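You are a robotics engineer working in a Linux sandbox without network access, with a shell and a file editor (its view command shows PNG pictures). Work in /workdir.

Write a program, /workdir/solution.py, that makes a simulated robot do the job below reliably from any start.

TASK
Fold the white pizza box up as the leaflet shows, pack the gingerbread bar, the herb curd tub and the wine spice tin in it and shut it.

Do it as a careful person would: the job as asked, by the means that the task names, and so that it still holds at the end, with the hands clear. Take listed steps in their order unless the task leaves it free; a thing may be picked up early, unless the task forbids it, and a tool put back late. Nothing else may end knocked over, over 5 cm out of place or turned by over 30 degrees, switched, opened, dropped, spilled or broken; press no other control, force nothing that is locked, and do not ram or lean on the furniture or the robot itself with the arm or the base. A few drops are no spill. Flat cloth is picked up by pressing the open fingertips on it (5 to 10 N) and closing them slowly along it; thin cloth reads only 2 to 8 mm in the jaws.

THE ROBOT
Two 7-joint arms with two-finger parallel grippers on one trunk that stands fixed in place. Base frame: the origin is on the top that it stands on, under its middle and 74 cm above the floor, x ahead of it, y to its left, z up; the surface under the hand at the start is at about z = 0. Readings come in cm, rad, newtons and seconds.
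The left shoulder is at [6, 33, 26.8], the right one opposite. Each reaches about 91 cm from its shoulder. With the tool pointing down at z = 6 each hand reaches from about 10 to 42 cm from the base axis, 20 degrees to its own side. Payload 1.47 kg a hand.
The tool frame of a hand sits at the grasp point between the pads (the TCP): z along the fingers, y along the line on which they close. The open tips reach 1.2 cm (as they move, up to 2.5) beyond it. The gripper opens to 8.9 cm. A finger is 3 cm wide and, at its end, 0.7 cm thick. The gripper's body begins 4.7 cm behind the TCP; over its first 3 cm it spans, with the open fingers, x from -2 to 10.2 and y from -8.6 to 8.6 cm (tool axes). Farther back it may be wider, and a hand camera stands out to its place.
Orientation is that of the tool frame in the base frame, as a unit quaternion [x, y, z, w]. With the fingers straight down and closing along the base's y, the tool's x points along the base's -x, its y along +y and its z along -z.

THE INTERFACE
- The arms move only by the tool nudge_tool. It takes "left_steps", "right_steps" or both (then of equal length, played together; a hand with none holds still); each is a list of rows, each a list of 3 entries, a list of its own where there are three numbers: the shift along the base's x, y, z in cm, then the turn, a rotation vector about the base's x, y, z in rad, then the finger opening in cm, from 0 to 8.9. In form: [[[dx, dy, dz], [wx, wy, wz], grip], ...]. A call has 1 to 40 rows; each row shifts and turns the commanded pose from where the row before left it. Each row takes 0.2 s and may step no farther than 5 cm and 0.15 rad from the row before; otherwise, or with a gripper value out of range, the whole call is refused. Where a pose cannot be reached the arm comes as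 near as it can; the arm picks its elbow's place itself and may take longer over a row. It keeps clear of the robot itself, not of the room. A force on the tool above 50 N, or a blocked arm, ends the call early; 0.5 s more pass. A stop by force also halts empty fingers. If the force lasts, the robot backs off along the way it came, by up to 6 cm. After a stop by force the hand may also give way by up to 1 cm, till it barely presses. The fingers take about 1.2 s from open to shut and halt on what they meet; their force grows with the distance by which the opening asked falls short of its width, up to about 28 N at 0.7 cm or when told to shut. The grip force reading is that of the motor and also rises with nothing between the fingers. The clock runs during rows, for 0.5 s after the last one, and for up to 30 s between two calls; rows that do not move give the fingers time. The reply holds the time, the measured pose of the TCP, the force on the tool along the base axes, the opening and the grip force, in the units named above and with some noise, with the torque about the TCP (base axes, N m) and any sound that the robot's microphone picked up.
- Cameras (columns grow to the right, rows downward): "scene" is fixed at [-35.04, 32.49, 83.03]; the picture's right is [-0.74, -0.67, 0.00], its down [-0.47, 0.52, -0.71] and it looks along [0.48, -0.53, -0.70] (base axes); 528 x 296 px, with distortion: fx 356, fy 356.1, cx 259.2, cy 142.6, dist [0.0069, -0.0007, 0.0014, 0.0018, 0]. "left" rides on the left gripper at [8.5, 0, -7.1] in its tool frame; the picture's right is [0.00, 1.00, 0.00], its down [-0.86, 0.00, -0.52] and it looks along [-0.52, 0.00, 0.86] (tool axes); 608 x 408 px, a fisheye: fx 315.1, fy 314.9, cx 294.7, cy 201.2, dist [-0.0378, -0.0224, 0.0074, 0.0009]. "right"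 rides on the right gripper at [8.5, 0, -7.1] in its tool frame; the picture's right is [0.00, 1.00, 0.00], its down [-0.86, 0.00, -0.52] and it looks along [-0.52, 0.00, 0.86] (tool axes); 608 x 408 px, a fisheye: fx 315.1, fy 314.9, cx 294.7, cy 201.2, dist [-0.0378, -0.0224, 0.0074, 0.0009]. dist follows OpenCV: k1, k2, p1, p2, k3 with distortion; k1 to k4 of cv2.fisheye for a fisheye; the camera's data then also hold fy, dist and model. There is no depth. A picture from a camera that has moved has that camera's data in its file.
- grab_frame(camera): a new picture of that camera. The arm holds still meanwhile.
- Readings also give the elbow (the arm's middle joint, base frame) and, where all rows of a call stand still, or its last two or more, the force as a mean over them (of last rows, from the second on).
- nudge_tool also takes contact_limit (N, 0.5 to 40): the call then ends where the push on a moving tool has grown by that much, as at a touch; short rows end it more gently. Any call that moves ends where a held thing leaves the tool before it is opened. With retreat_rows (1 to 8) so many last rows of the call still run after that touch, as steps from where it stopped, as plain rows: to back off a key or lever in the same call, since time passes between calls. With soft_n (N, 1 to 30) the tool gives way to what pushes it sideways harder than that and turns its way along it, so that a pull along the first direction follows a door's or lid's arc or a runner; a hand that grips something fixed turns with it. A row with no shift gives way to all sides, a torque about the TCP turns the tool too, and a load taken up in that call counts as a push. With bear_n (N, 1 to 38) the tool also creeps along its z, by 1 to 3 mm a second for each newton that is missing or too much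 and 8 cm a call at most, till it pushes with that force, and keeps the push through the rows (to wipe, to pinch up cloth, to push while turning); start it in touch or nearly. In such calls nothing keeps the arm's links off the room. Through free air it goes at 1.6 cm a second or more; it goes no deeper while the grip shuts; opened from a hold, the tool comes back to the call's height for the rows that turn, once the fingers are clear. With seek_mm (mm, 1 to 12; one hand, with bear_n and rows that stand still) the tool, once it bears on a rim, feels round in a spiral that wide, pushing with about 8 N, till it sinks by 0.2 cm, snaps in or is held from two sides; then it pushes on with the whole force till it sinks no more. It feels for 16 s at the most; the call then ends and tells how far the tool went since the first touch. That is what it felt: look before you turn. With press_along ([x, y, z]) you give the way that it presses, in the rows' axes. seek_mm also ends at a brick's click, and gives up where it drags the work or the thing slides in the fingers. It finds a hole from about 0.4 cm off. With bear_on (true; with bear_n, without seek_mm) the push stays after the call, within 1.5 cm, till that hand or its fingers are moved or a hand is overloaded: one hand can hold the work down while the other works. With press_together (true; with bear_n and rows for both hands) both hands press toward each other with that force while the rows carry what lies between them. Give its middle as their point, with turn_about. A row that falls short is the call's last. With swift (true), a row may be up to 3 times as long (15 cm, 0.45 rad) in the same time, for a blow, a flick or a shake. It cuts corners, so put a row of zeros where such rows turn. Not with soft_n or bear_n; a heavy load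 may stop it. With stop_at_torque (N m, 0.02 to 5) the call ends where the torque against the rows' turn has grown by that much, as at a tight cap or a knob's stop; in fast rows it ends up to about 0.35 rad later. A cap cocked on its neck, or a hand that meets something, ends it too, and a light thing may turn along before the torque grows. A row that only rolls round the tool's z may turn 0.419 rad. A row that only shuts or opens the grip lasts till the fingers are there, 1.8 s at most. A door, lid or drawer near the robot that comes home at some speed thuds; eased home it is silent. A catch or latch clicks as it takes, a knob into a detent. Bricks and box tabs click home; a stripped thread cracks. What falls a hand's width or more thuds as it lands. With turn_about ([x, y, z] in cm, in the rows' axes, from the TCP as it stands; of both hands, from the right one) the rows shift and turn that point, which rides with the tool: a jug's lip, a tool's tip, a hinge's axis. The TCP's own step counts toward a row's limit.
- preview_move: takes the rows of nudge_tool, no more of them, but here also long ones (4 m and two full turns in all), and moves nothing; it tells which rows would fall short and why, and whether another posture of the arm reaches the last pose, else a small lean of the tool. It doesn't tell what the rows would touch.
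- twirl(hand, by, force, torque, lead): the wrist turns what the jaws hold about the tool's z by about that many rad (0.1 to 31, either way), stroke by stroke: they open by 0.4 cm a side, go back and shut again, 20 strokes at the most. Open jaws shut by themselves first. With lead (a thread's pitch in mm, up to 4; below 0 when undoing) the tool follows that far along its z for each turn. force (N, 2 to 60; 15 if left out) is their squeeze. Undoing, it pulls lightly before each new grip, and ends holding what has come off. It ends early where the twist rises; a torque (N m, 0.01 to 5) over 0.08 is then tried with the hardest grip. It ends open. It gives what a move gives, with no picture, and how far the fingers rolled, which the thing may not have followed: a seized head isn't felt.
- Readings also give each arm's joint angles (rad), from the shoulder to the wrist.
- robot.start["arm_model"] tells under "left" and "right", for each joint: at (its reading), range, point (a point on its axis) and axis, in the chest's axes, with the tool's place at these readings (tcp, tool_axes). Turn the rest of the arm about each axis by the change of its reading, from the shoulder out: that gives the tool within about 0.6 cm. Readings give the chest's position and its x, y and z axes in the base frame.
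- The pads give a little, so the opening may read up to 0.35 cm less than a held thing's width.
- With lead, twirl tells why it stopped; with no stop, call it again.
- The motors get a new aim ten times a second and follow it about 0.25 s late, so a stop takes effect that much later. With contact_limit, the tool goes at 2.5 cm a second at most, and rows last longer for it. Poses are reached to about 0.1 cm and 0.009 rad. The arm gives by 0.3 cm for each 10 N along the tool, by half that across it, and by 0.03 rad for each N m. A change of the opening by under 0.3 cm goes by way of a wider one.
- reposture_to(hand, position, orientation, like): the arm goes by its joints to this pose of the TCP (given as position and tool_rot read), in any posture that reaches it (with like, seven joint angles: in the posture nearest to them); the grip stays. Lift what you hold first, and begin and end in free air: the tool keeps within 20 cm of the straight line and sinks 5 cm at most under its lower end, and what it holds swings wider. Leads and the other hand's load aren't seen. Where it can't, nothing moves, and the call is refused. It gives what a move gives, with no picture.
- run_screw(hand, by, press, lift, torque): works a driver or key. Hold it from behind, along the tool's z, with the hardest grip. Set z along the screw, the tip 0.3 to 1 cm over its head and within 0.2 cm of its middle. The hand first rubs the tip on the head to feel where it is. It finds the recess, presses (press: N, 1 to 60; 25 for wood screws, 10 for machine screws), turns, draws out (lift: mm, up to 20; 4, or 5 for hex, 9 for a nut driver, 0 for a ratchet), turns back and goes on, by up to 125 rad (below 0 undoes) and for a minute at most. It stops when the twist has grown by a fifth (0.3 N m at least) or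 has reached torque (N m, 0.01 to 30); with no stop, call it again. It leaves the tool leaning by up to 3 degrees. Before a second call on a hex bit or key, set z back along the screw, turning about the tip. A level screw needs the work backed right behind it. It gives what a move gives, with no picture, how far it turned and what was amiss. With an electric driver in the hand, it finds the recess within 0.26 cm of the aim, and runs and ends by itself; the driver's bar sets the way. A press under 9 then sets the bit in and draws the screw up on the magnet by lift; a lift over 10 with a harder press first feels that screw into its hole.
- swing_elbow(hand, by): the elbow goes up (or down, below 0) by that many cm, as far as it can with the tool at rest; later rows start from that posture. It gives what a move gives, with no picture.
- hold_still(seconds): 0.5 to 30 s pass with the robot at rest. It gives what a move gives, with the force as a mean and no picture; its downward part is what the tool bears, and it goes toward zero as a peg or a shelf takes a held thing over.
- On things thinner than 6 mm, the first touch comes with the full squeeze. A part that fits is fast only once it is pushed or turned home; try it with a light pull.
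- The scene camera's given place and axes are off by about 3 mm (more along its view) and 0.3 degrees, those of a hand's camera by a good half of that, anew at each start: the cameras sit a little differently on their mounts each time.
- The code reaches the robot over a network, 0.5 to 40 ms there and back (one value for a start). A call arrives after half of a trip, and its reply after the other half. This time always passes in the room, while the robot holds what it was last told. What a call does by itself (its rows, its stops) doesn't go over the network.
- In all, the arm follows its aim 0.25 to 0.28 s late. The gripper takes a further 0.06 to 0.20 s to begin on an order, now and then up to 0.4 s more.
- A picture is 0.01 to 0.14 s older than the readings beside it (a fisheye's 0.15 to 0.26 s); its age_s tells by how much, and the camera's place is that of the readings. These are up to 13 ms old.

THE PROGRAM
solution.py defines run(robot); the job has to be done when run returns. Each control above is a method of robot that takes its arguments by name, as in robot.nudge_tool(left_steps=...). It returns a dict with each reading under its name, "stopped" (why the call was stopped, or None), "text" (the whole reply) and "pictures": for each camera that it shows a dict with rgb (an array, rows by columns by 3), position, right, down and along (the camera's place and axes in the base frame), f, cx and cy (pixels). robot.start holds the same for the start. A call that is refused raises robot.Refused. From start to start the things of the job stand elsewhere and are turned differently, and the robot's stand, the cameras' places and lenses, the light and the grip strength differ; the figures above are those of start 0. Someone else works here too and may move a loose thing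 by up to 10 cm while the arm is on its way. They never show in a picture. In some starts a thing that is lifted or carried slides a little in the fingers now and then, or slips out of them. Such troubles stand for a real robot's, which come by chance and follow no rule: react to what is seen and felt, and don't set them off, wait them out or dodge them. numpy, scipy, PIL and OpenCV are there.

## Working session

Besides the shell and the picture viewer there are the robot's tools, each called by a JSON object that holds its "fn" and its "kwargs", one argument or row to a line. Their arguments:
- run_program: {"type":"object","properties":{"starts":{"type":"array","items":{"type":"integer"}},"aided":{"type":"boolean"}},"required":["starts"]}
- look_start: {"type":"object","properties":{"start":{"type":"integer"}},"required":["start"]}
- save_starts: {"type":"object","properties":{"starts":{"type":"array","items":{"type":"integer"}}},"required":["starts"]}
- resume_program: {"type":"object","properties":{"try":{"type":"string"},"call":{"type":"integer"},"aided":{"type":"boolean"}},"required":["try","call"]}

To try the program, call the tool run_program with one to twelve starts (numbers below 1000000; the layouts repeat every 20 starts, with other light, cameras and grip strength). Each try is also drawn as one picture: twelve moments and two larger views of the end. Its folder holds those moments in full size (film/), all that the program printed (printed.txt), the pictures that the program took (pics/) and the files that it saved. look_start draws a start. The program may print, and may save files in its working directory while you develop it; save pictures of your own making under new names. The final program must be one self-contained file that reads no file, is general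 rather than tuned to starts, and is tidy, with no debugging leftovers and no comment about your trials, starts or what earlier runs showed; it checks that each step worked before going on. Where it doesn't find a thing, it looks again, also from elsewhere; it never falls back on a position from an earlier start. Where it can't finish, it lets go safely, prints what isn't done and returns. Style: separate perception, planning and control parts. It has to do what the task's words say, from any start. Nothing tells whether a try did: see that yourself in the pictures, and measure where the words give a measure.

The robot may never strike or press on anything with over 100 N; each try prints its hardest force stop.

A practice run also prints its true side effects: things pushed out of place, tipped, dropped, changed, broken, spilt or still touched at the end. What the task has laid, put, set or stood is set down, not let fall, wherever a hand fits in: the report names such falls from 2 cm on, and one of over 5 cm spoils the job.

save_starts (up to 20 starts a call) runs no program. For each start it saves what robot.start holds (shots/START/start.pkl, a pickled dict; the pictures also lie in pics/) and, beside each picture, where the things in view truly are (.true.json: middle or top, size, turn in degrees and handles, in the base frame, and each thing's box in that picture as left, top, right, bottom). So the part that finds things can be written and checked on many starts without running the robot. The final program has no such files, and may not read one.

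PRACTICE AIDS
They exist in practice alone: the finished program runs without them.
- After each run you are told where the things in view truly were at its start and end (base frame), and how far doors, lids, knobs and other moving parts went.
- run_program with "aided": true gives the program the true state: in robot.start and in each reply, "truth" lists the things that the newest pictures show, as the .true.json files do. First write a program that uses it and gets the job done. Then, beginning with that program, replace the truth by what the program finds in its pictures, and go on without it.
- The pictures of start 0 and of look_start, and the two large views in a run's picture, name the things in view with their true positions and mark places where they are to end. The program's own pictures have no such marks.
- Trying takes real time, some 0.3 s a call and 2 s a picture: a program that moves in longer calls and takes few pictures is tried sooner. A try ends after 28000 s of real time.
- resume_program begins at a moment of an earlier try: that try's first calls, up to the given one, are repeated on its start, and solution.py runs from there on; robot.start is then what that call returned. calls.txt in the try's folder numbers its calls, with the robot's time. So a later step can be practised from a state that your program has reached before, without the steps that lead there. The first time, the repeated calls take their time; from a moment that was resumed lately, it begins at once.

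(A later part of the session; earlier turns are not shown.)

```bash
cd /workdir; ls; ls src dev tmp | head -100; wc -l src/*.py; cat src/00_geometry.py src/10_robot_model.py
```

```text
dev
pics
runs
shots
solution.py
src
start0
tmp
dev:
base0.py
l.sh
layouts.py
lib.py
m.sh
mont.py
ov.py
per1.py
prim.py
rd.py
viz.py

src:
00_geometry.py
10_robot_model.py
20_world_model.py
30_perception.py
40_motions.py
60_control.py

tmp:
a.png
all.txt
b.png
hv.py
log.txt
ov0.png
ov1.png
overview.py
q.py
run.py
survey.py
t.py
t1.py
t2.py
  123 src/00_geometry.py
  119 src/10_robot_model.py
  206 src/20_world_model.py
  266 src/30_perception.py
  444 src/40_motions.py
  116 src/60_control.py
 1274 total
"""Fold a pizza box from its flat blank, pack three goods in it and shut it.

The parts of this file: geometry, models, perception, motions, planning, control and the job.
Lengths are in cm, forces in N and angles in degrees, but for joint angles, which are in rad.
Poses are 4 x 4 matrices. The box frame lies under the middle of the base panel, with Y toward
the lid and Z up.
"""
import itertools
import re
from collections import namedtuple

import cv2
import numpy as np
from scipy.spatial.transform import Rotation

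# ======================================================================================
# Geometry
# ======================================================================================

X, Y, Z = np.eye(3)
SIGNS = (-1, 1)
HANDS = ("left", "right")


class Trouble(Exception):
    """A step did not go as it should."""


def other(hand):
    return "right" if hand == "left" else "left"


def vec(*numbers):
    return np.array(numbers, float)


def length(v):
    return np.linalg.norm(v, axis=-1)


def unit(v):
    return v / np.maximum(length(v), 1e-9)[..., None]


def sin(angle):
    return np.sin(np.radians(angle))


def cos(angle):
    return np.cos(np.radians(angle))


def wrap(angle):
    return (angle + 180) % 360 - 180


def heading(angle):
    """The level direction at this angle from X."""
    return vec(cos(angle), sin(angle), 0)


def spin(axis, angle):
    """Rotation matrices about a unit axis, for one angle or an array of them."""
    cross = np.array([[0, -axis[2], axis[1]], [axis[2], 0, -axis[0]], [-axis[1], axis[0], 0]])
    angle = np.asarray(angle, float)[..., None, None]
    return np.eye(3) + sin(angle) * cross + (1 - cos(angle)) * (cross @ cross)


def pose(rotation, position):
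    matrix = np.zeros(np.shape(rotation)[:-2] + (4, 4))
    matrix[..., :3, :3], matrix[..., :3, 3], matrix[..., 3, 3] = rotation, position, 1
    return matrix


def shift(offset):
    return pose(np.eye(3), offset)


def turn_about(point, axis, angle):
    rotation = spin(axis, angle)
    return pose(rotation, point - rotation @ point)


def on_table(place):
    """Poses for places given as x, y and yaw."""
    place = np.asarray(place, float)
    return pose(spin(Z, place[..., 2]), place * (1, 1, 0))


def apply(frame, points):
    """Carries points (n x 3) by one pose or by an array of poses."""
    return points @ np.swapaxes(frame[..., :3, :3], -1, -2) + frame[..., None, :3, 3]


def difference(start, end):
    """The shift and the rotation vector (rad) that lead from one pose to another."""
    turn = Rotation.from_matrix(end[:3, :3] @ start[:3, :3].T).as_rotvec()
    return end[:3, 3] - start[:3, 3], turn


def between(start, end, count):
    """So many evenly spaced poses that follow the first one and end at the second."""
    offset, turn = difference(start, end)
    share = np.arange(1, count + 1)[:, None] / count
    return pose(Rotation.from_rotvec(share * turn).as_matrix() @ start[:3, :3],
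                start[:3, 3] + share * offset)


def stages(start, end, count):
    """So many evenly spaced tuples of numbers that follow the first and end at the second."""
    return list(np.linspace(start, end, count + 1)[1:])


def pointing(fingers, camera):
    """The tool's rotation with its fingers along one direction and its camera toward another."""
    z = unit(fingers)
    x = unit(camera - z * (camera @ z))
    return np.column_stack([x, np.cross(z, x), z])


def down(camera, lean=0 * Z):
    """The tool pointing down, its body leaning along the vector lean by as many degrees."""
    return spin(unit(np.cross(Z, lean)), length(lean)) @ pointing(-Z, camera)


# ======================================================================================
# Models: the robot
# ======================================================================================

class Way(namedtuple("Way", "pose grip")):
    """A pose of the tool with a finger opening."""

    def carried(self, frame):
        return Way(frame @ self.pose, self.grip)

    def shifted(self, offset):
        return self.carried(shift(offset))

    def backed(self, distance):
        return self.shifted(-distance * self.pose[:3, 2])

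    def at_height(self, height):
        return self.shifted((height - self.pose[2, 3]) * Z)

    def opened(self, grip):
        return Way(self.pose, grip)


PAD_HALF_WIDTH = 1.5
FINGER_THICKNESS = 0.7


def finger_length(grip):
    """How far the fingertips reach beyond the TCP at this opening."""
    return float(np.interp(grip, (0, 2, 4, 6, 7.5, 8.9), (2.44, 2.52, 2.43, 2.1, 1.72, 1.23)))


def tip_at(point, rotation, grip=0.0, across=0.0, along=0.0):
    """The way that puts a point of the fingertips, given in tool x and y, on a point."""
    return Way(pose(rotation, point - rotation @ (across, along, finger_length(grip))), grip)


def hand_balls(grip):
    """Centres (tool frame) and radii of balls that fill the hand; the first six are fingers."""
    gap, tip = grip / 2, finger_length(grip)
    paired = [(-0.9, gap + 0.35, tip - 0.55, 0.6), (0.9, gap + 0.35, tip - 0.55, 0.6),
              (0, gap + 0.3, -0.4, 1.5), (0, 2.0 + 0.8 * gap, -2.6, 1.3),
              (0, 4.1 + 0.74 * gap, -4.3, 1.3), (0.5, 2.2, -7.8, 3.2), (0.5, 2.0, -12.5, 3.5)]
    single = [(0, 0, -18, 4.2), (0, 0, -23.5, 4.4), (0, -4.3, -17, 1.4), (-4.2, 0, -10, 2.3),
              (8.9, 0, -8.3, 2.4), (5.5, 0, -10.5, 1.8)]
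    balls = np.array([(x, s * y, z, r) for x, y, z, r in paired for s in SIGNS] + single)
    return balls[:, :3], balls[:, 3]


class Arm:
    """The kinematics of one arm, for arrays of poses or of joint angles."""

    UPPER = vec(5.25, 0, 29.3)
    FOREARM = vec(-7.75, 0, 34.25)
    WRIST_OFFSET = 7.6
    TOOL_LENGTH = 24.68
    TOOL_AT_ZERO = np.diag([-1.0, -1.0, 1.0])
    RADII = vec(7.0, 6.5, 6.5, 6.0, 6.0, 5.5, 5.0, 5.0, 4.0, 4.0, 4.8)

    def __init__(self, model, chest):
        self.shoulder = chest + model["point"][0]
        self.limits = np.array(model["range"])
        self.sense = np.sign(model["axis"][0][2])

    def solve(self, tool):
        """Joint angles with the elbow above the shoulder's line, and whether they reach."""
        z = tool[..., :3, 2]
        flange = tool[..., :3, 3] - self.TOOL_LENGTH * z - self.shoulder
        upper, fore = length(self.UPPER), length(self.FOREARM)
        upper_skew = np.arctan2(self.UPPER[0], self.UPPER[2])
        fore_skew = np.arctan2(-self.FOREARM[0], self.FOREARM[2])
        wrist = flange - self.WRIST_OFFSET * unit(flange * (1, 1, 0))
        for _ in range(6):
            reach = np.hypot(wrist[..., 0], wrist[..., 1])
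            cosine = (length(wrist) ** 2 - upper ** 2 - fore ** 2) / (2 * upper * fore)
            bend = np.arccos(np.clip(cosine, -1, 1))
            q2 = (np.arctan2(reach, wrist[..., 2]) - upper_skew
                  - np.arctan2(fore * np.sin(bend), upper + fore * np.cos(bend)))
            q4 = bend + upper_skew + fore_skew
            azimuth = np.arctan2(wrist[..., 1], wrist[..., 0])
            axis = np.stack([np.sin(q2 + q4) * np.cos(azimuth), np.sin(q2 + q4) * np.sin(azimuth),
                             np.cos(q2 + q4)], -1)
            last = wrist
            wrist = flange - self.WRIST_OFFSET * unit(axis - z * (axis * z).sum(-1)[..., None])
        forearm = spin(Z, np.degrees(azimuth)) @ spin(Y, np.degrees(q2 + q4))
        m = np.swapaxes(forearm, -1, -2) @ tool[..., :3, :3] @ self.TOOL_AT_ZERO
        q5 = np.arctan2(m[..., 1, 2], m[..., 0, 2])
        q6 = np.arccos(np.clip(m[..., 2, 2], -1, 1))
        q7 = np.arctan2(m[..., 2, 1], -m[..., 2, 0])
        s = self.sense
        joints = np.stack([s * azimuth, q2, 0 * q2, q4, s * q5, q6, s * q7], -1)
        return joints, (np.abs(cosine) < 0.97) & (length(wrist - last) < 0.5)

    def links(self, joints):
        """The centres of the balls that fill the arm, and the tool's pose."""
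        q = np.degrees(joints)
        roll = self.sense * Z
        upper = spin(roll, q[..., 0]) @ spin(Y, q[..., 1]) @ spin(roll, q[..., 2])
        fore = upper @ spin(Y, q[..., 3])
        hand = fore @ spin(roll, q[..., 4]) @ spin(Y, q[..., 5])
        elbow = self.shoulder + upper @ self.UPPER
        wrist = elbow + fore @ self.FOREARM
        flange = wrist - self.WRIST_OFFSET * hand[..., 0]
        bulge = 6 * self.sense * Y
        centres = [self.shoulder + upper @ (bulge + 2 * Z), self.shoulder + upper @ (17 * Z),
                   elbow, elbow - upper @ bulge, elbow + fore @ (vec(-7, 0, 4) - 0.7 * bulge),
                   wrist - fore @ (24 * Z), wrist - fore @ (14 * Z), wrist, wrist - hand @ bulge,
                   wrist - hand @ bulge - fore @ (8 * Z), flange]
        tool = pose(hand @ spin(roll, q[..., 6]) @ self.TOOL_AT_ZERO,
                    flange + self.TOOL_LENGTH * hand[..., 2])
        return np.stack(centres, -2), tool

    def balls(self, joints, grip):
        """Centres and radii of the balls of the hand and then of the arm."""
        centres, tool = self.links(joints)
        hand, radii = hand_balls(grip)
        return np.concatenate([apply(tool, hand), centres], -2), np.r_[radii, self.RADII]
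```

```bash
cd /workdir; cat src/20_world_model.py
```

```text
# ======================================================================================
# Models: the box, the goods and the room
# ======================================================================================

CARD = 0.3
WALL = 4.85
LID = 16.25
SIDE_X = 8.1
EAR_Y = 8.35
END_Y = 8.65
WING_X = 7.75

Panel = namedtuple("Panel", "parent hinge outward outlines")


def side_of(sx):
    return "left side" if sx < 0 else "right side"


def ear_of(sx, sy):
    return f"{'left' if sx < 0 else 'right'} {'front' if sy < 0 else 'back'} ear"


def wing_of(sx):
    return "left wing" if sx < 0 else "right wing"


def blank():
    """The panels of the flat blank, parents first, each made of convex outlines."""
    def strip(y0, half0, y1, half1):
        return [(-half0, y0), (half0, y0), (half1, y1), (-half1, y1)]

    def mirrored(outline, sx, sy=1):
        return [(sx * x, sy * y) for x, y in outline]

    side = [(SIDE_X, -EAR_Y), (12.95, -EAR_Y), (12.95, EAR_Y), (SIDE_X, EAR_Y)]
    ear = [(8.4, EAR_Y), (12.8, EAR_Y), (12.8, 12.2), (11.8, 14), (8.4, 14)]
    tab = [(2.6, -18.8), (6.2, -18.8), (5.9, -19.1), (2.9, -19.1)]
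    wing = [(WING_X, 14.2), (10.05, 16), (11.65, 18.5), (11.65, 27.7), (WING_X, 29.1)]
    panels = {
        "base": Panel(None, 0 * Y, Y, [strip(-END_Y, 8.15, END_Y, 8.15)]),
        "front wall": Panel("base", -END_Y * Y, -Y, [strip(-END_Y, 8.3, -13.5, 8.3)]),
        "wall top": Panel("front wall", -13.5 * Y, -Y, [strip(-13.5, 8.3, -14.2, 7.8)]),
        "inner wall": Panel("wall top", -14.2 * Y, -Y,
                            [strip(-14.2, 7.8, -18.8, 7.5), tab, mirrored(tab, -1)]),
        "back wall": Panel("base", END_Y * Y, Y, [strip(END_Y, 8.2, 13.5, 8.2)]),
        "lid": Panel("back wall", 13.5 * Y, Y, [strip(13.5, WING_X, 29.75, WING_X)]),
        "flap": Panel("lid", 29.75 * Y, Y, [strip(29.75, 7.15, 33.7, 6.0)])}
    for sx in SIGNS:
        panels[side_of(sx)] = Panel("base", sx * SIDE_X * X, sx * X, [mirrored(side, sx)])
        panels[wing_of(sx)] = Panel("lid", sx * WING_X * X, sx * X, [mirrored(wing, sx)])
        for sy in SIGNS:
            panels[ear_of(sx, sy)] = Panel(side_of(sx), sy * EAR_Y * Y, sy * Y,
                                           [mirrored(ear, sx, sy)])
    return panels


PANELS = blank()
SLABS = [(name, np.array([(x, y, z) for x, y in outline for z in (0, CARD)]))
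         for name, panel in PANELS.items() for outline in panel.outlines]
FOLD_AXES = {name: np.cross(panel.outward, Z) for name, panel in PANELS.items()}


class Box(namedtuple("Box", "place angles")):
    """Where the box is (x, y, yaw), and how far each panel is folded against its parent."""

    @property
    def frame(self):
        return on_table(self.place)

    def folded(self, angles):
        return Box(self.place, {**self.angles, **angles})

    def panel_frames(self):
        """For each panel, the pose that takes it from the flat blank into the box frame."""
        frames = {None: np.eye(4)}
        for name, panel in PANELS.items():
            frames[name] = frames[panel.parent]
            if self.angles[name]:
                frames[name] = frames[name] @ turn_about(panel.hinge + CARD / 2 * Z,
                                                         FOLD_AXES[name], self.angles[name])
        return frames

    def solids(self):
        """The corners of each convex piece of card, in the base frame."""
        frame, frames = self.frame, self.panel_frames()
        return [apply(frame @ frames[name], corners) for name, corners in SLABS]

    def outline(self):
        """Points along the edges of all panels, in the box frame."""
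        frames, points = self.panel_frames(), []
        for name, corners in SLABS:
            ring = apply(frames[name], corners[::2])
            for a, b in zip(ring, np.roll(ring, -1, 0)):
                points += stages(a, b, int(length(b - a) / 4) + 1)
        return np.unique(np.round(points, 1), axis=0)

    def gap(self, points, ignored=()):
        """The distance of points in the box frame from the nearest panel."""
        frames, gaps = self.panel_frames(), []
        for name, corners in SLABS:
            if name not in ignored:
                local = apply(np.linalg.inv(frames[name]), points)
                gaps.append(length(local - np.clip(local, corners.min(0), corners.max(0))))
        return np.min(gaps, 0)


Good = namedtuple("Good", "name length width height grasp_height berth")

BAR = Good("gingerbread bar", 10.0, 4.5, 2.0, 0.5, vec(0, 4.3, CARD))
TUB = Good("herb curd tub", 5.5, 5.5, 2.5, 0.8, vec(3.3, -2.3, CARD))
TIN = Good("wine spice tin", 5.3, 5.3, 2.2, 0.7, vec(-3.3, -2.3, CARD))
GOODS = {good.name: good for good in (BAR, TUB, TIN)}


def good_balls(good, place):
    """Centres and the radius of balls that cover a good at a place."""
    ends = np.linspace(-1, 1, 3)[:, None] * (good.length - good.width) / 2
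    return apply(on_table(place), ends * X + good.height / 2 * Z), good.width / 2 + 0.2


def cylinder_gap(points, centre, radius, top):
    out = np.hypot(points[..., 0] - centre[0], points[..., 1] - centre[1]) - radius
    return np.hypot(np.maximum(out, 0), np.maximum(points[..., 2] - top, 0)) + np.minimum(
        np.maximum(out, points[..., 2] - top), 0)


class Room:
    """The table with the walls behind it and to its right, the leaflet and the robot's stand."""

    LEAFLET_HALF_WIDTH = 21.0
    LEAFLET_PROFILE = ((3.85, 26.5), (-9.65, 0), (9.65, 0))

    def __init__(self, table, shoulders):
        self.table = table
        self.shoulders = shoulders
        self.leaflet = None

    def on_top(self, points, margin=0.0):
        low, high = self.table
        return ((points[..., :2] > low + margin) & (points[..., :2] < high - margin)).all(-1)

    @classmethod
    def leaflet_sheets(cls, place):
        """The corners of the leaflet's printed face and of the foot that it stands on."""
        edges = [[(s * cls.LEAFLET_HALF_WIDTH, y, z) for s in SIGNS] for y, z in cls.LEAFLET_PROFILE]
        return [apply(on_table(place), np.array(a + b)) for a, b in zip(edges, edges[1:])]

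    def leaflet_gap(self, points):
        """The distance from the leaflet; until that is found, from all that is as low as it."""
        (ridge, top), (front, _), (rear, _) = self.LEAFLET_PROFILE
        above = points[..., 2] - top
        if self.leaflet is None:
            return above
        local = apply(np.linalg.inv(on_table(self.leaflet)), points)
        face = (local - front * Y) @ unit(vec(0, -top, ridge - front))
        across = np.maximum(np.maximum(face, above), local[..., 1] - rear)
        beside = np.abs(local[..., 0]) - self.LEAFLET_HALF_WIDTH
        return np.where((across > 0) & (beside > 0), np.hypot(across, beside),
                        np.maximum(across, beside))

    def wall_gap(self, points):
        low, high = self.table
        return np.minimum(high[0] - points[..., 0], points[..., 1] - low[1])

    @staticmethod
    def mast_gap(points):
        bracket = length(points - np.clip(points, (-13, -2.3, 7), (5.6, 2.3, 11.5)))
        return np.minimum(bracket, np.minimum(cylinder_gap(points, (0, 0), 4.8, 7),
                                              cylinder_gap(points, (0, 0), 2.2, 150)))

    def pedestal_gap(self, points):
        return np.minimum(*(cylinder_gap(points, shoulder, 6.5, shoulder[2] + 5)
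                            for shoulder in self.shoulders))

    def stand_balls(self):
        """Centres and radii of balls that cover the mast and the pedestals of the arms."""
        balls = [(0, 0, z, 5.8) for z in (1, 5)] + [(x, 0, 9.5, 3.6) for x in range(-12, 4, 3)]
        balls += [(0, 0, z, 2.8) for z in range(12, 90, 3)]
        balls += [(x, y, z, 7.4) for x, y, _ in self.shoulders for z in range(0, 32, 5)]
        return np.array(balls)[:, :3], np.array(balls)[:, 3]


class World:
    """All that is known of the things: the room, the box, and the places of the loose goods."""

    def __init__(self, room):
        self.room = room
        self.box = None
        self.loose = {}
        self.packed = []
        self.latched = False
        self.bare_spots = None

    def clutter(self):
        """The solids that hide the table in pictures, or could be taken for the box."""
        solids = self.room.leaflet_sheets(self.room.leaflet)
        for good, place in self.goods():
            corners = np.array(list(itertools.product(SIGNS, SIGNS, (0, 2))))
            solids.append(apply(on_table(place), corners * vec(good.length, good.width, good.height) / 2))
        return solids

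    def goods(self):
        return [(GOODS[name], place) for name, place in self.loose.items()]
```

```bash
cd /workdir; cat src/30_perception.py
```

```text
# ======================================================================================
# Perception
# ======================================================================================

class View:
    """One picture with its camera, and how much each pixel looks like card and not like wood."""

    def __init__(self, picture, balls):
        self.camera = picture
        self.eye = np.array(picture["position"], float)
        self.axes = np.array([picture["right"], picture["down"], picture["along"]], float)
        self.rgb = np.asarray(picture["rgb"], np.float32)
        self.cardness = self._cardness((self.rgb.max(-1) > 45) & ~self._covered(*balls))

    def _cardness(self, usable):
        """+1 for card and -1 for wood, told by the warmth of the colour, and 0 for unknown."""
        red, blue = self.rgb[..., 0], self.rgb[..., 2]
        warmth = (red - blue) / (red + 1)
        card = np.median(np.r_[warmth[usable & (warmth < 0.3)], 0.15])
        wooden = cv2.erode(np.float32(usable & (warmth > card + 0.2)), None)
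        wood = ((cv2.GaussianBlur(wooden * warmth, (0, 0), 7) + 0.02 * 0.65)
                / (cv2.GaussianBlur(wooden, (0, 0), 7) + 0.02))
        return np.float32(usable * np.clip(((card + wood) / 2 - warmth) / (0.3 * (wood - card)), -1, 1))

    def pixels(self, points):
        x, y, z = np.moveaxis((points - self.eye) @ self.axes.T, -1, 0)
        k = self.camera["dist"]
        if self.camera["model"] == "fisheye":
            radius = np.hypot(x, y) + 1e-9
            angle = np.minimum(np.arctan2(radius, z), 1.5)
            scale = angle * np.polyval([*k[3::-1], 1], angle ** 2) / radius
            u, v = x * scale, y * scale
        else:
            u, v = (np.clip(part / np.maximum(z, 1e-3), -2, 2) for part in (x, y))
            square = u * u + v * v
            scale = np.polyval([k[4], k[1], k[0], 1], square)
            u, v = (u * scale + 2 * k[2] * u * v + k[3] * (square + 2 * u * u),
                    v * scale + 2 * k[3] * u * v + k[2] * (square + 2 * v * v))
        return np.stack([self.camera["f"] * u + self.camera["cx"],
                         self.camera["fy"] * v + self.camera["cy"]], -1).astype(np.float32)

    def sample(self, image, points):
        """The values of an image of this view at a grid of points in the room."""
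        return cv2.remap(image, self.pixels(points), None, cv2.INTER_LINEAR)

    def _covered(self, centres, radii):
        """The pixels in which one of these balls is seen."""
        mask = np.zeros(self.rgb.shape[:2], np.uint8)
        circle = np.array([heading(angle) for angle in range(0, 360, 20)])
        for centre, radius in zip(centres, radii):
            ray = centre - self.eye
            if length(ray) > 1.1 * radius and unit(ray) @ self.axes[2] > 0.1:
                spread = np.tan(np.arcsin(radius / length(ray)))
                rim = (spread * circle + Z) @ pointing(ray, self.axes[0]).T
                cv2.fillPoly(mask, [np.int32(self.pixels(self.eye + rim))], 1)
        return mask > 0


class Silhouette:
    """A view redrawn as a pinhole picture of a region, to weigh outlines of white things in it.

    Only pixels with the table behind them count, and none that show one of the masked solids.
    """

    def __init__(self, view, room, region, pixels_per_cm, masked=()):
        middle = region.mean(0)
        self.eye, self.axes = view.eye, pointing(middle - view.eye, view.axes[0])
        self.focus = pixels_per_cm * length(middle - view.eye)
        self.area = pixels_per_cm ** -2
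        self.corner = np.zeros(2)
        spots = np.clip(self._pixels(region), -1.5 * self.focus, 1.5 * self.focus)
        self.corner = spots.min(0)
        u, v = np.meshgrid(*(np.arange(a, b) for a, b in zip(self.corner, spots.max(0))))
        rays = np.stack([u, v, np.full_like(u, self.focus)], -1) @ self.axes.T
        ground = view.eye + rays * (view.eye[2] / np.maximum(-rays[..., 2:], 1e-3))
        self.weights = view.sample(view.cardness, view.eye + rays) * room.on_top(ground, 0.7)
        self.weights[cv2.dilate(self._drawn(masked), None, iterations=int(pixels_per_cm / 2)) > 0] = 0
        self.strict_weights = np.minimum(self.weights, 5 * self.weights)

    def _pixels(self, points):
        local = (points - self.eye) @ self.axes
        return self.focus * local[:, :2] / np.maximum(local[:, 2:], 1) - self.corner

    def _drawn(self, solids):
        mask = np.zeros(self.weights.shape, np.uint8)
        for corners in solids:
            hull = cv2.convexHull(np.int32(np.round(8 * self._pixels(corners))))
            cv2.fillConvexPoly(mask, hull, 1, shift=3)
        return mask

    def agreement(self, solids, strict=False):
        """The area of card, less that of wood, within the outline of these solids (cm^2)."""
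        mask = self._drawn(solids)
        weights = self.strict_weights if strict else self.weights
        return cv2.mean(weights, mask)[0] * cv2.countNonZero(mask) * self.area

    def wood_within(self, solids):
        """The share of the visible outline of these solids that shows wood."""
        inside = self.weights[self._drawn(solids) > 0]
        return (inside < -0.5).sum(), (np.abs(inside) > 0.5).sum()


def climb(score, start, steps, halvings):
    """A pattern search for a peak of score, along the given steps and ever shorter ones."""
    best, value = np.array(start, float), score(np.array(start, float))
    for halving in range(halvings + 1):
        moved = True
        while moved:
            moved = False
            for step in np.concatenate([steps, -steps]) / 2 ** halving:
                while (trial := score(best + step)) > value:
                    best, value, moved = best + step, trial, True
    return best, value


def grid(*axes):
    return np.array(list(itertools.product(*axes)), float)


def around(solids, margin):
    """The corners of these solids, and points a margin beyond them on all sides."""
    corners = np.concatenate(solids)
    return np.concatenate([corners + margin * way for way in (X, -X, Y, -Y)])


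def plane(low, high, height, pixels_per_cm):
    """A grid of points on a level plane; rows run along y and columns along x."""
    x, y = np.meshgrid(*(np.arange(a, b, 1 / pixels_per_cm) for a, b in zip(low, high)))
    return np.stack([x, y, np.full_like(x, height)], -1)


def find_table(views):
    """The low and the high corner of the wooden top that the robot stands on."""
    points = plane((-40, -130), (110, 130), 0, 1)
    wood = np.any([view.sample(view.cardness, points) < -0.6 for view in views], 0)
    wood = cv2.morphologyEx(np.uint8(wood), cv2.MORPH_OPEN, np.ones((5, 5)))
    count, labels, stats, _ = cv2.connectedComponentsWithStats(wood)
    top = np.isin(labels, [k for k in range(1, count) if stats[k, cv2.CC_STAT_AREA] > 50])
    if not top.any():
        raise Trouble("the table is not to be seen")
    return points[top][:, :2].min(0), points[top][:, :2].max(0)


def find_white_thing(views, room, solids_at, places, masked=()):
    """The place, near one of the given ones, at which a white thing's outline fits the views."""
    low, high = room.table
    region = grid(*zip(low, high), (0, 25))
    coarse = [Silhouette(view, room, region, 1.5, masked) for view in views]

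    def score(place, strict=True):
        solids = solids_at(place)
        return sum(silhouette.agreement(solids, strict) for silhouette in coarse)

    seeds = sorted(places, key=score, reverse=True)[:12]
    best = max((climb(score, seed, np.diag([2, 2, 6]), 1) for seed in seeds), key=lambda r: r[1])[0]
    return climb(lambda place: score(place, False), best, np.diag([0.5, 0.5, 1.5]), 1)[0]


def fits(views, room, solids, masked=()):
    """Tells whether a good part of these white solids is in sight, with hardly any wood in them."""
    wood, seen = np.sum([Silhouette(view, room, around(solids, 2), 3, masked).wood_within(solids)
                         for view in views], 0)
    return seen > 1200 and wood < 0.06 * seen


def find_leaflet(views, room):
    """The place of the leaflet, which stands on the far half of the table, or None."""
    low, high = room.table
    middle = (low[0] + high[0]) / 2
    places = grid(np.arange(middle + 7, high[0] - 5, 5), np.arange(low[1] + 20, high[1] - 15, 6),
                  (-115, -90, -65))
    place = find_white_thing(views, room, lambda p: room.leaflet_sheets(p) * int(p[0] > middle), places)
    return place if fits(views, room, room.leaflet_sheets(place)) else None


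def find_box(views, room, box, masked):
    """Searches the table for a box with the given folds, and returns it at the best place."""
    low, high = room.table
    shape = Box(np.zeros(3), box.angles).solids()
    places = grid(np.arange(8, 40, 6), np.arange(low[1] + 15, high[1] - 12, 6), range(0, 360, 24))
    place = find_white_thing(views, room, lambda p: [apply(on_table(p), s) for s in shape], places, masked)
    return Box(place, box.angles)


def refit_box(views, room, guesses, doubts, masked):
    """Fits the box's place, and the angles named in doubts, starting from the likeliest guess.

    A doubt is the spread, in degrees, within which an angle is expected to be near its guess.
    """
    names, spreads = list(doubts), np.array(list(doubts.values()), float)
    region = around([s for guess in guesses for s in guess.solids()], 6)
    steps = np.diag(np.r_[0.8, 0.8, 2, np.minimum(spreads, 10)])
    for child, name in enumerate(names):
        if PANELS[name].parent in names:
            parent = names.index(PANELS[name].parent)
            steps = np.vstack([steps, 8 * (np.eye(len(names) + 3)[3 + parent]
                                           - np.eye(len(names) + 3)[3 + child])])

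    def fitted(guess, start, pixels_per_cm, scale, halvings):
        if pixels_per_cm not in silhouettes:
            silhouettes[pixels_per_cm] = [Silhouette(view, room, region, pixels_per_cm, masked)
                                          for view in views]
        expected = np.array([guess.angles[name] for name in names])

        def score(values):
            solids = Box(values[:3], {**guess.angles, **dict(zip(names, values[3:]))}).solids()
            surprise = 0.3 * (((values[3:] - expected) / spreads) ** 2).sum()
            return sum(s.agreement(solids) for s in silhouettes[pixels_per_cm]) - surprise

        start = np.r_[guess.place, expected] if start is None else start
        return (*climb(score, start, scale * steps, halvings), guess)

    silhouettes = {}
    values, _, guess = max((fitted(guess, None, 4, 1, 1) for guess in guesses), key=lambda r: r[1])
    values = fitted(guess, values, 10, 0.25, 2)[0]
    return Box(values[:3], {**guess.angles, **dict(zip(names, values[3:]))})


def good_pattern(good, yaw, pixels_per_cm):
    """Averaging kernels for a good's top: first its coloured part, then each of its pale marks."""
    span = np.arange(-int(5.5 * pixels_per_cm), int(5.5 * pixels_per_cm) + 1) / pixels_per_cm
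    x, y = np.meshgrid(span, span)
    u, v = x * cos(yaw) + y * sin(yaw), y * cos(yaw) - x * sin(yaw)
    if good is BAR:
        almonds = np.array([np.hypot((u - at) / 0.55, v / 1.0) for at in (-3, 0, 3)])
        parts = [(almonds.min(0) > 1.4) & (np.abs(u) < 4.7) & (np.abs(v) < 1.9), *(almonds < 1)]
    else:
        radius = np.hypot(u, v)
        parts = [(radius > 2.1) & (radius < good.width / 2 - 0.1), (radius > 1.2) & (radius < 1.9)]
    return [np.float32(part / part.sum()) for part in parts]


def good_likeness(good, rgb, pattern):
    """For each pixel of a top view, how much the good's top seems to be centred there."""
    red, green, blue = np.moveaxis(cv2.filter2D(rgb, -1, pattern[0]) + 10, -1, 0)
    pale = np.min([cv2.filter2D(rgb[..., 2], -1, mark) for mark in pattern[1:]], 0) + 10
    if good is TUB:
        coloured = (green > 1.05 * red) & (green > 1.2 * blue)
    elif good is TIN:
        coloured = green < 0.52 * red
    else:
        coloured = (green > 0.45 * red) & (green < 0.7 * red) & (blue < 0.45 * red)
    return coloured * (pale - blue) / (pale + blue)


def find_good(views, good, low, high, floor=0.0):
    """The place of a good that stands at floor height between two corners, or None."""
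    def peak(view, low, high, yaws, pixels_per_cm):
        points = plane(np.subtract(low, 6), np.add(high, 6), floor + good.height, pixels_per_cm)
        rgb, best = view.sample(view.rgb, points), (0, None)
        for yaw in yaws if good is BAR else [0]:
            likeness = good_likeness(good, rgb, good_pattern(good, yaw, pixels_per_cm))
            at = np.unravel_index(likeness.argmax(), likeness.shape)
            if likeness[at] > best[0]:
                best = likeness[at], vec(*points[at][:2], yaw)
        return best

    for view in sorted(views, key=lambda view: view.camera["model"] != "fisheye"):
        likeness, place = peak(view, low, high, range(0, 180, 12), 3)
        if likeness > 0.12:
            likeness, place = peak(view, place[:2], place[:2], place[2] + np.arange(-8, 9, 2), 8)
        if likeness > (0.22 if good is TUB else 0.36):
            return place
    return None
```

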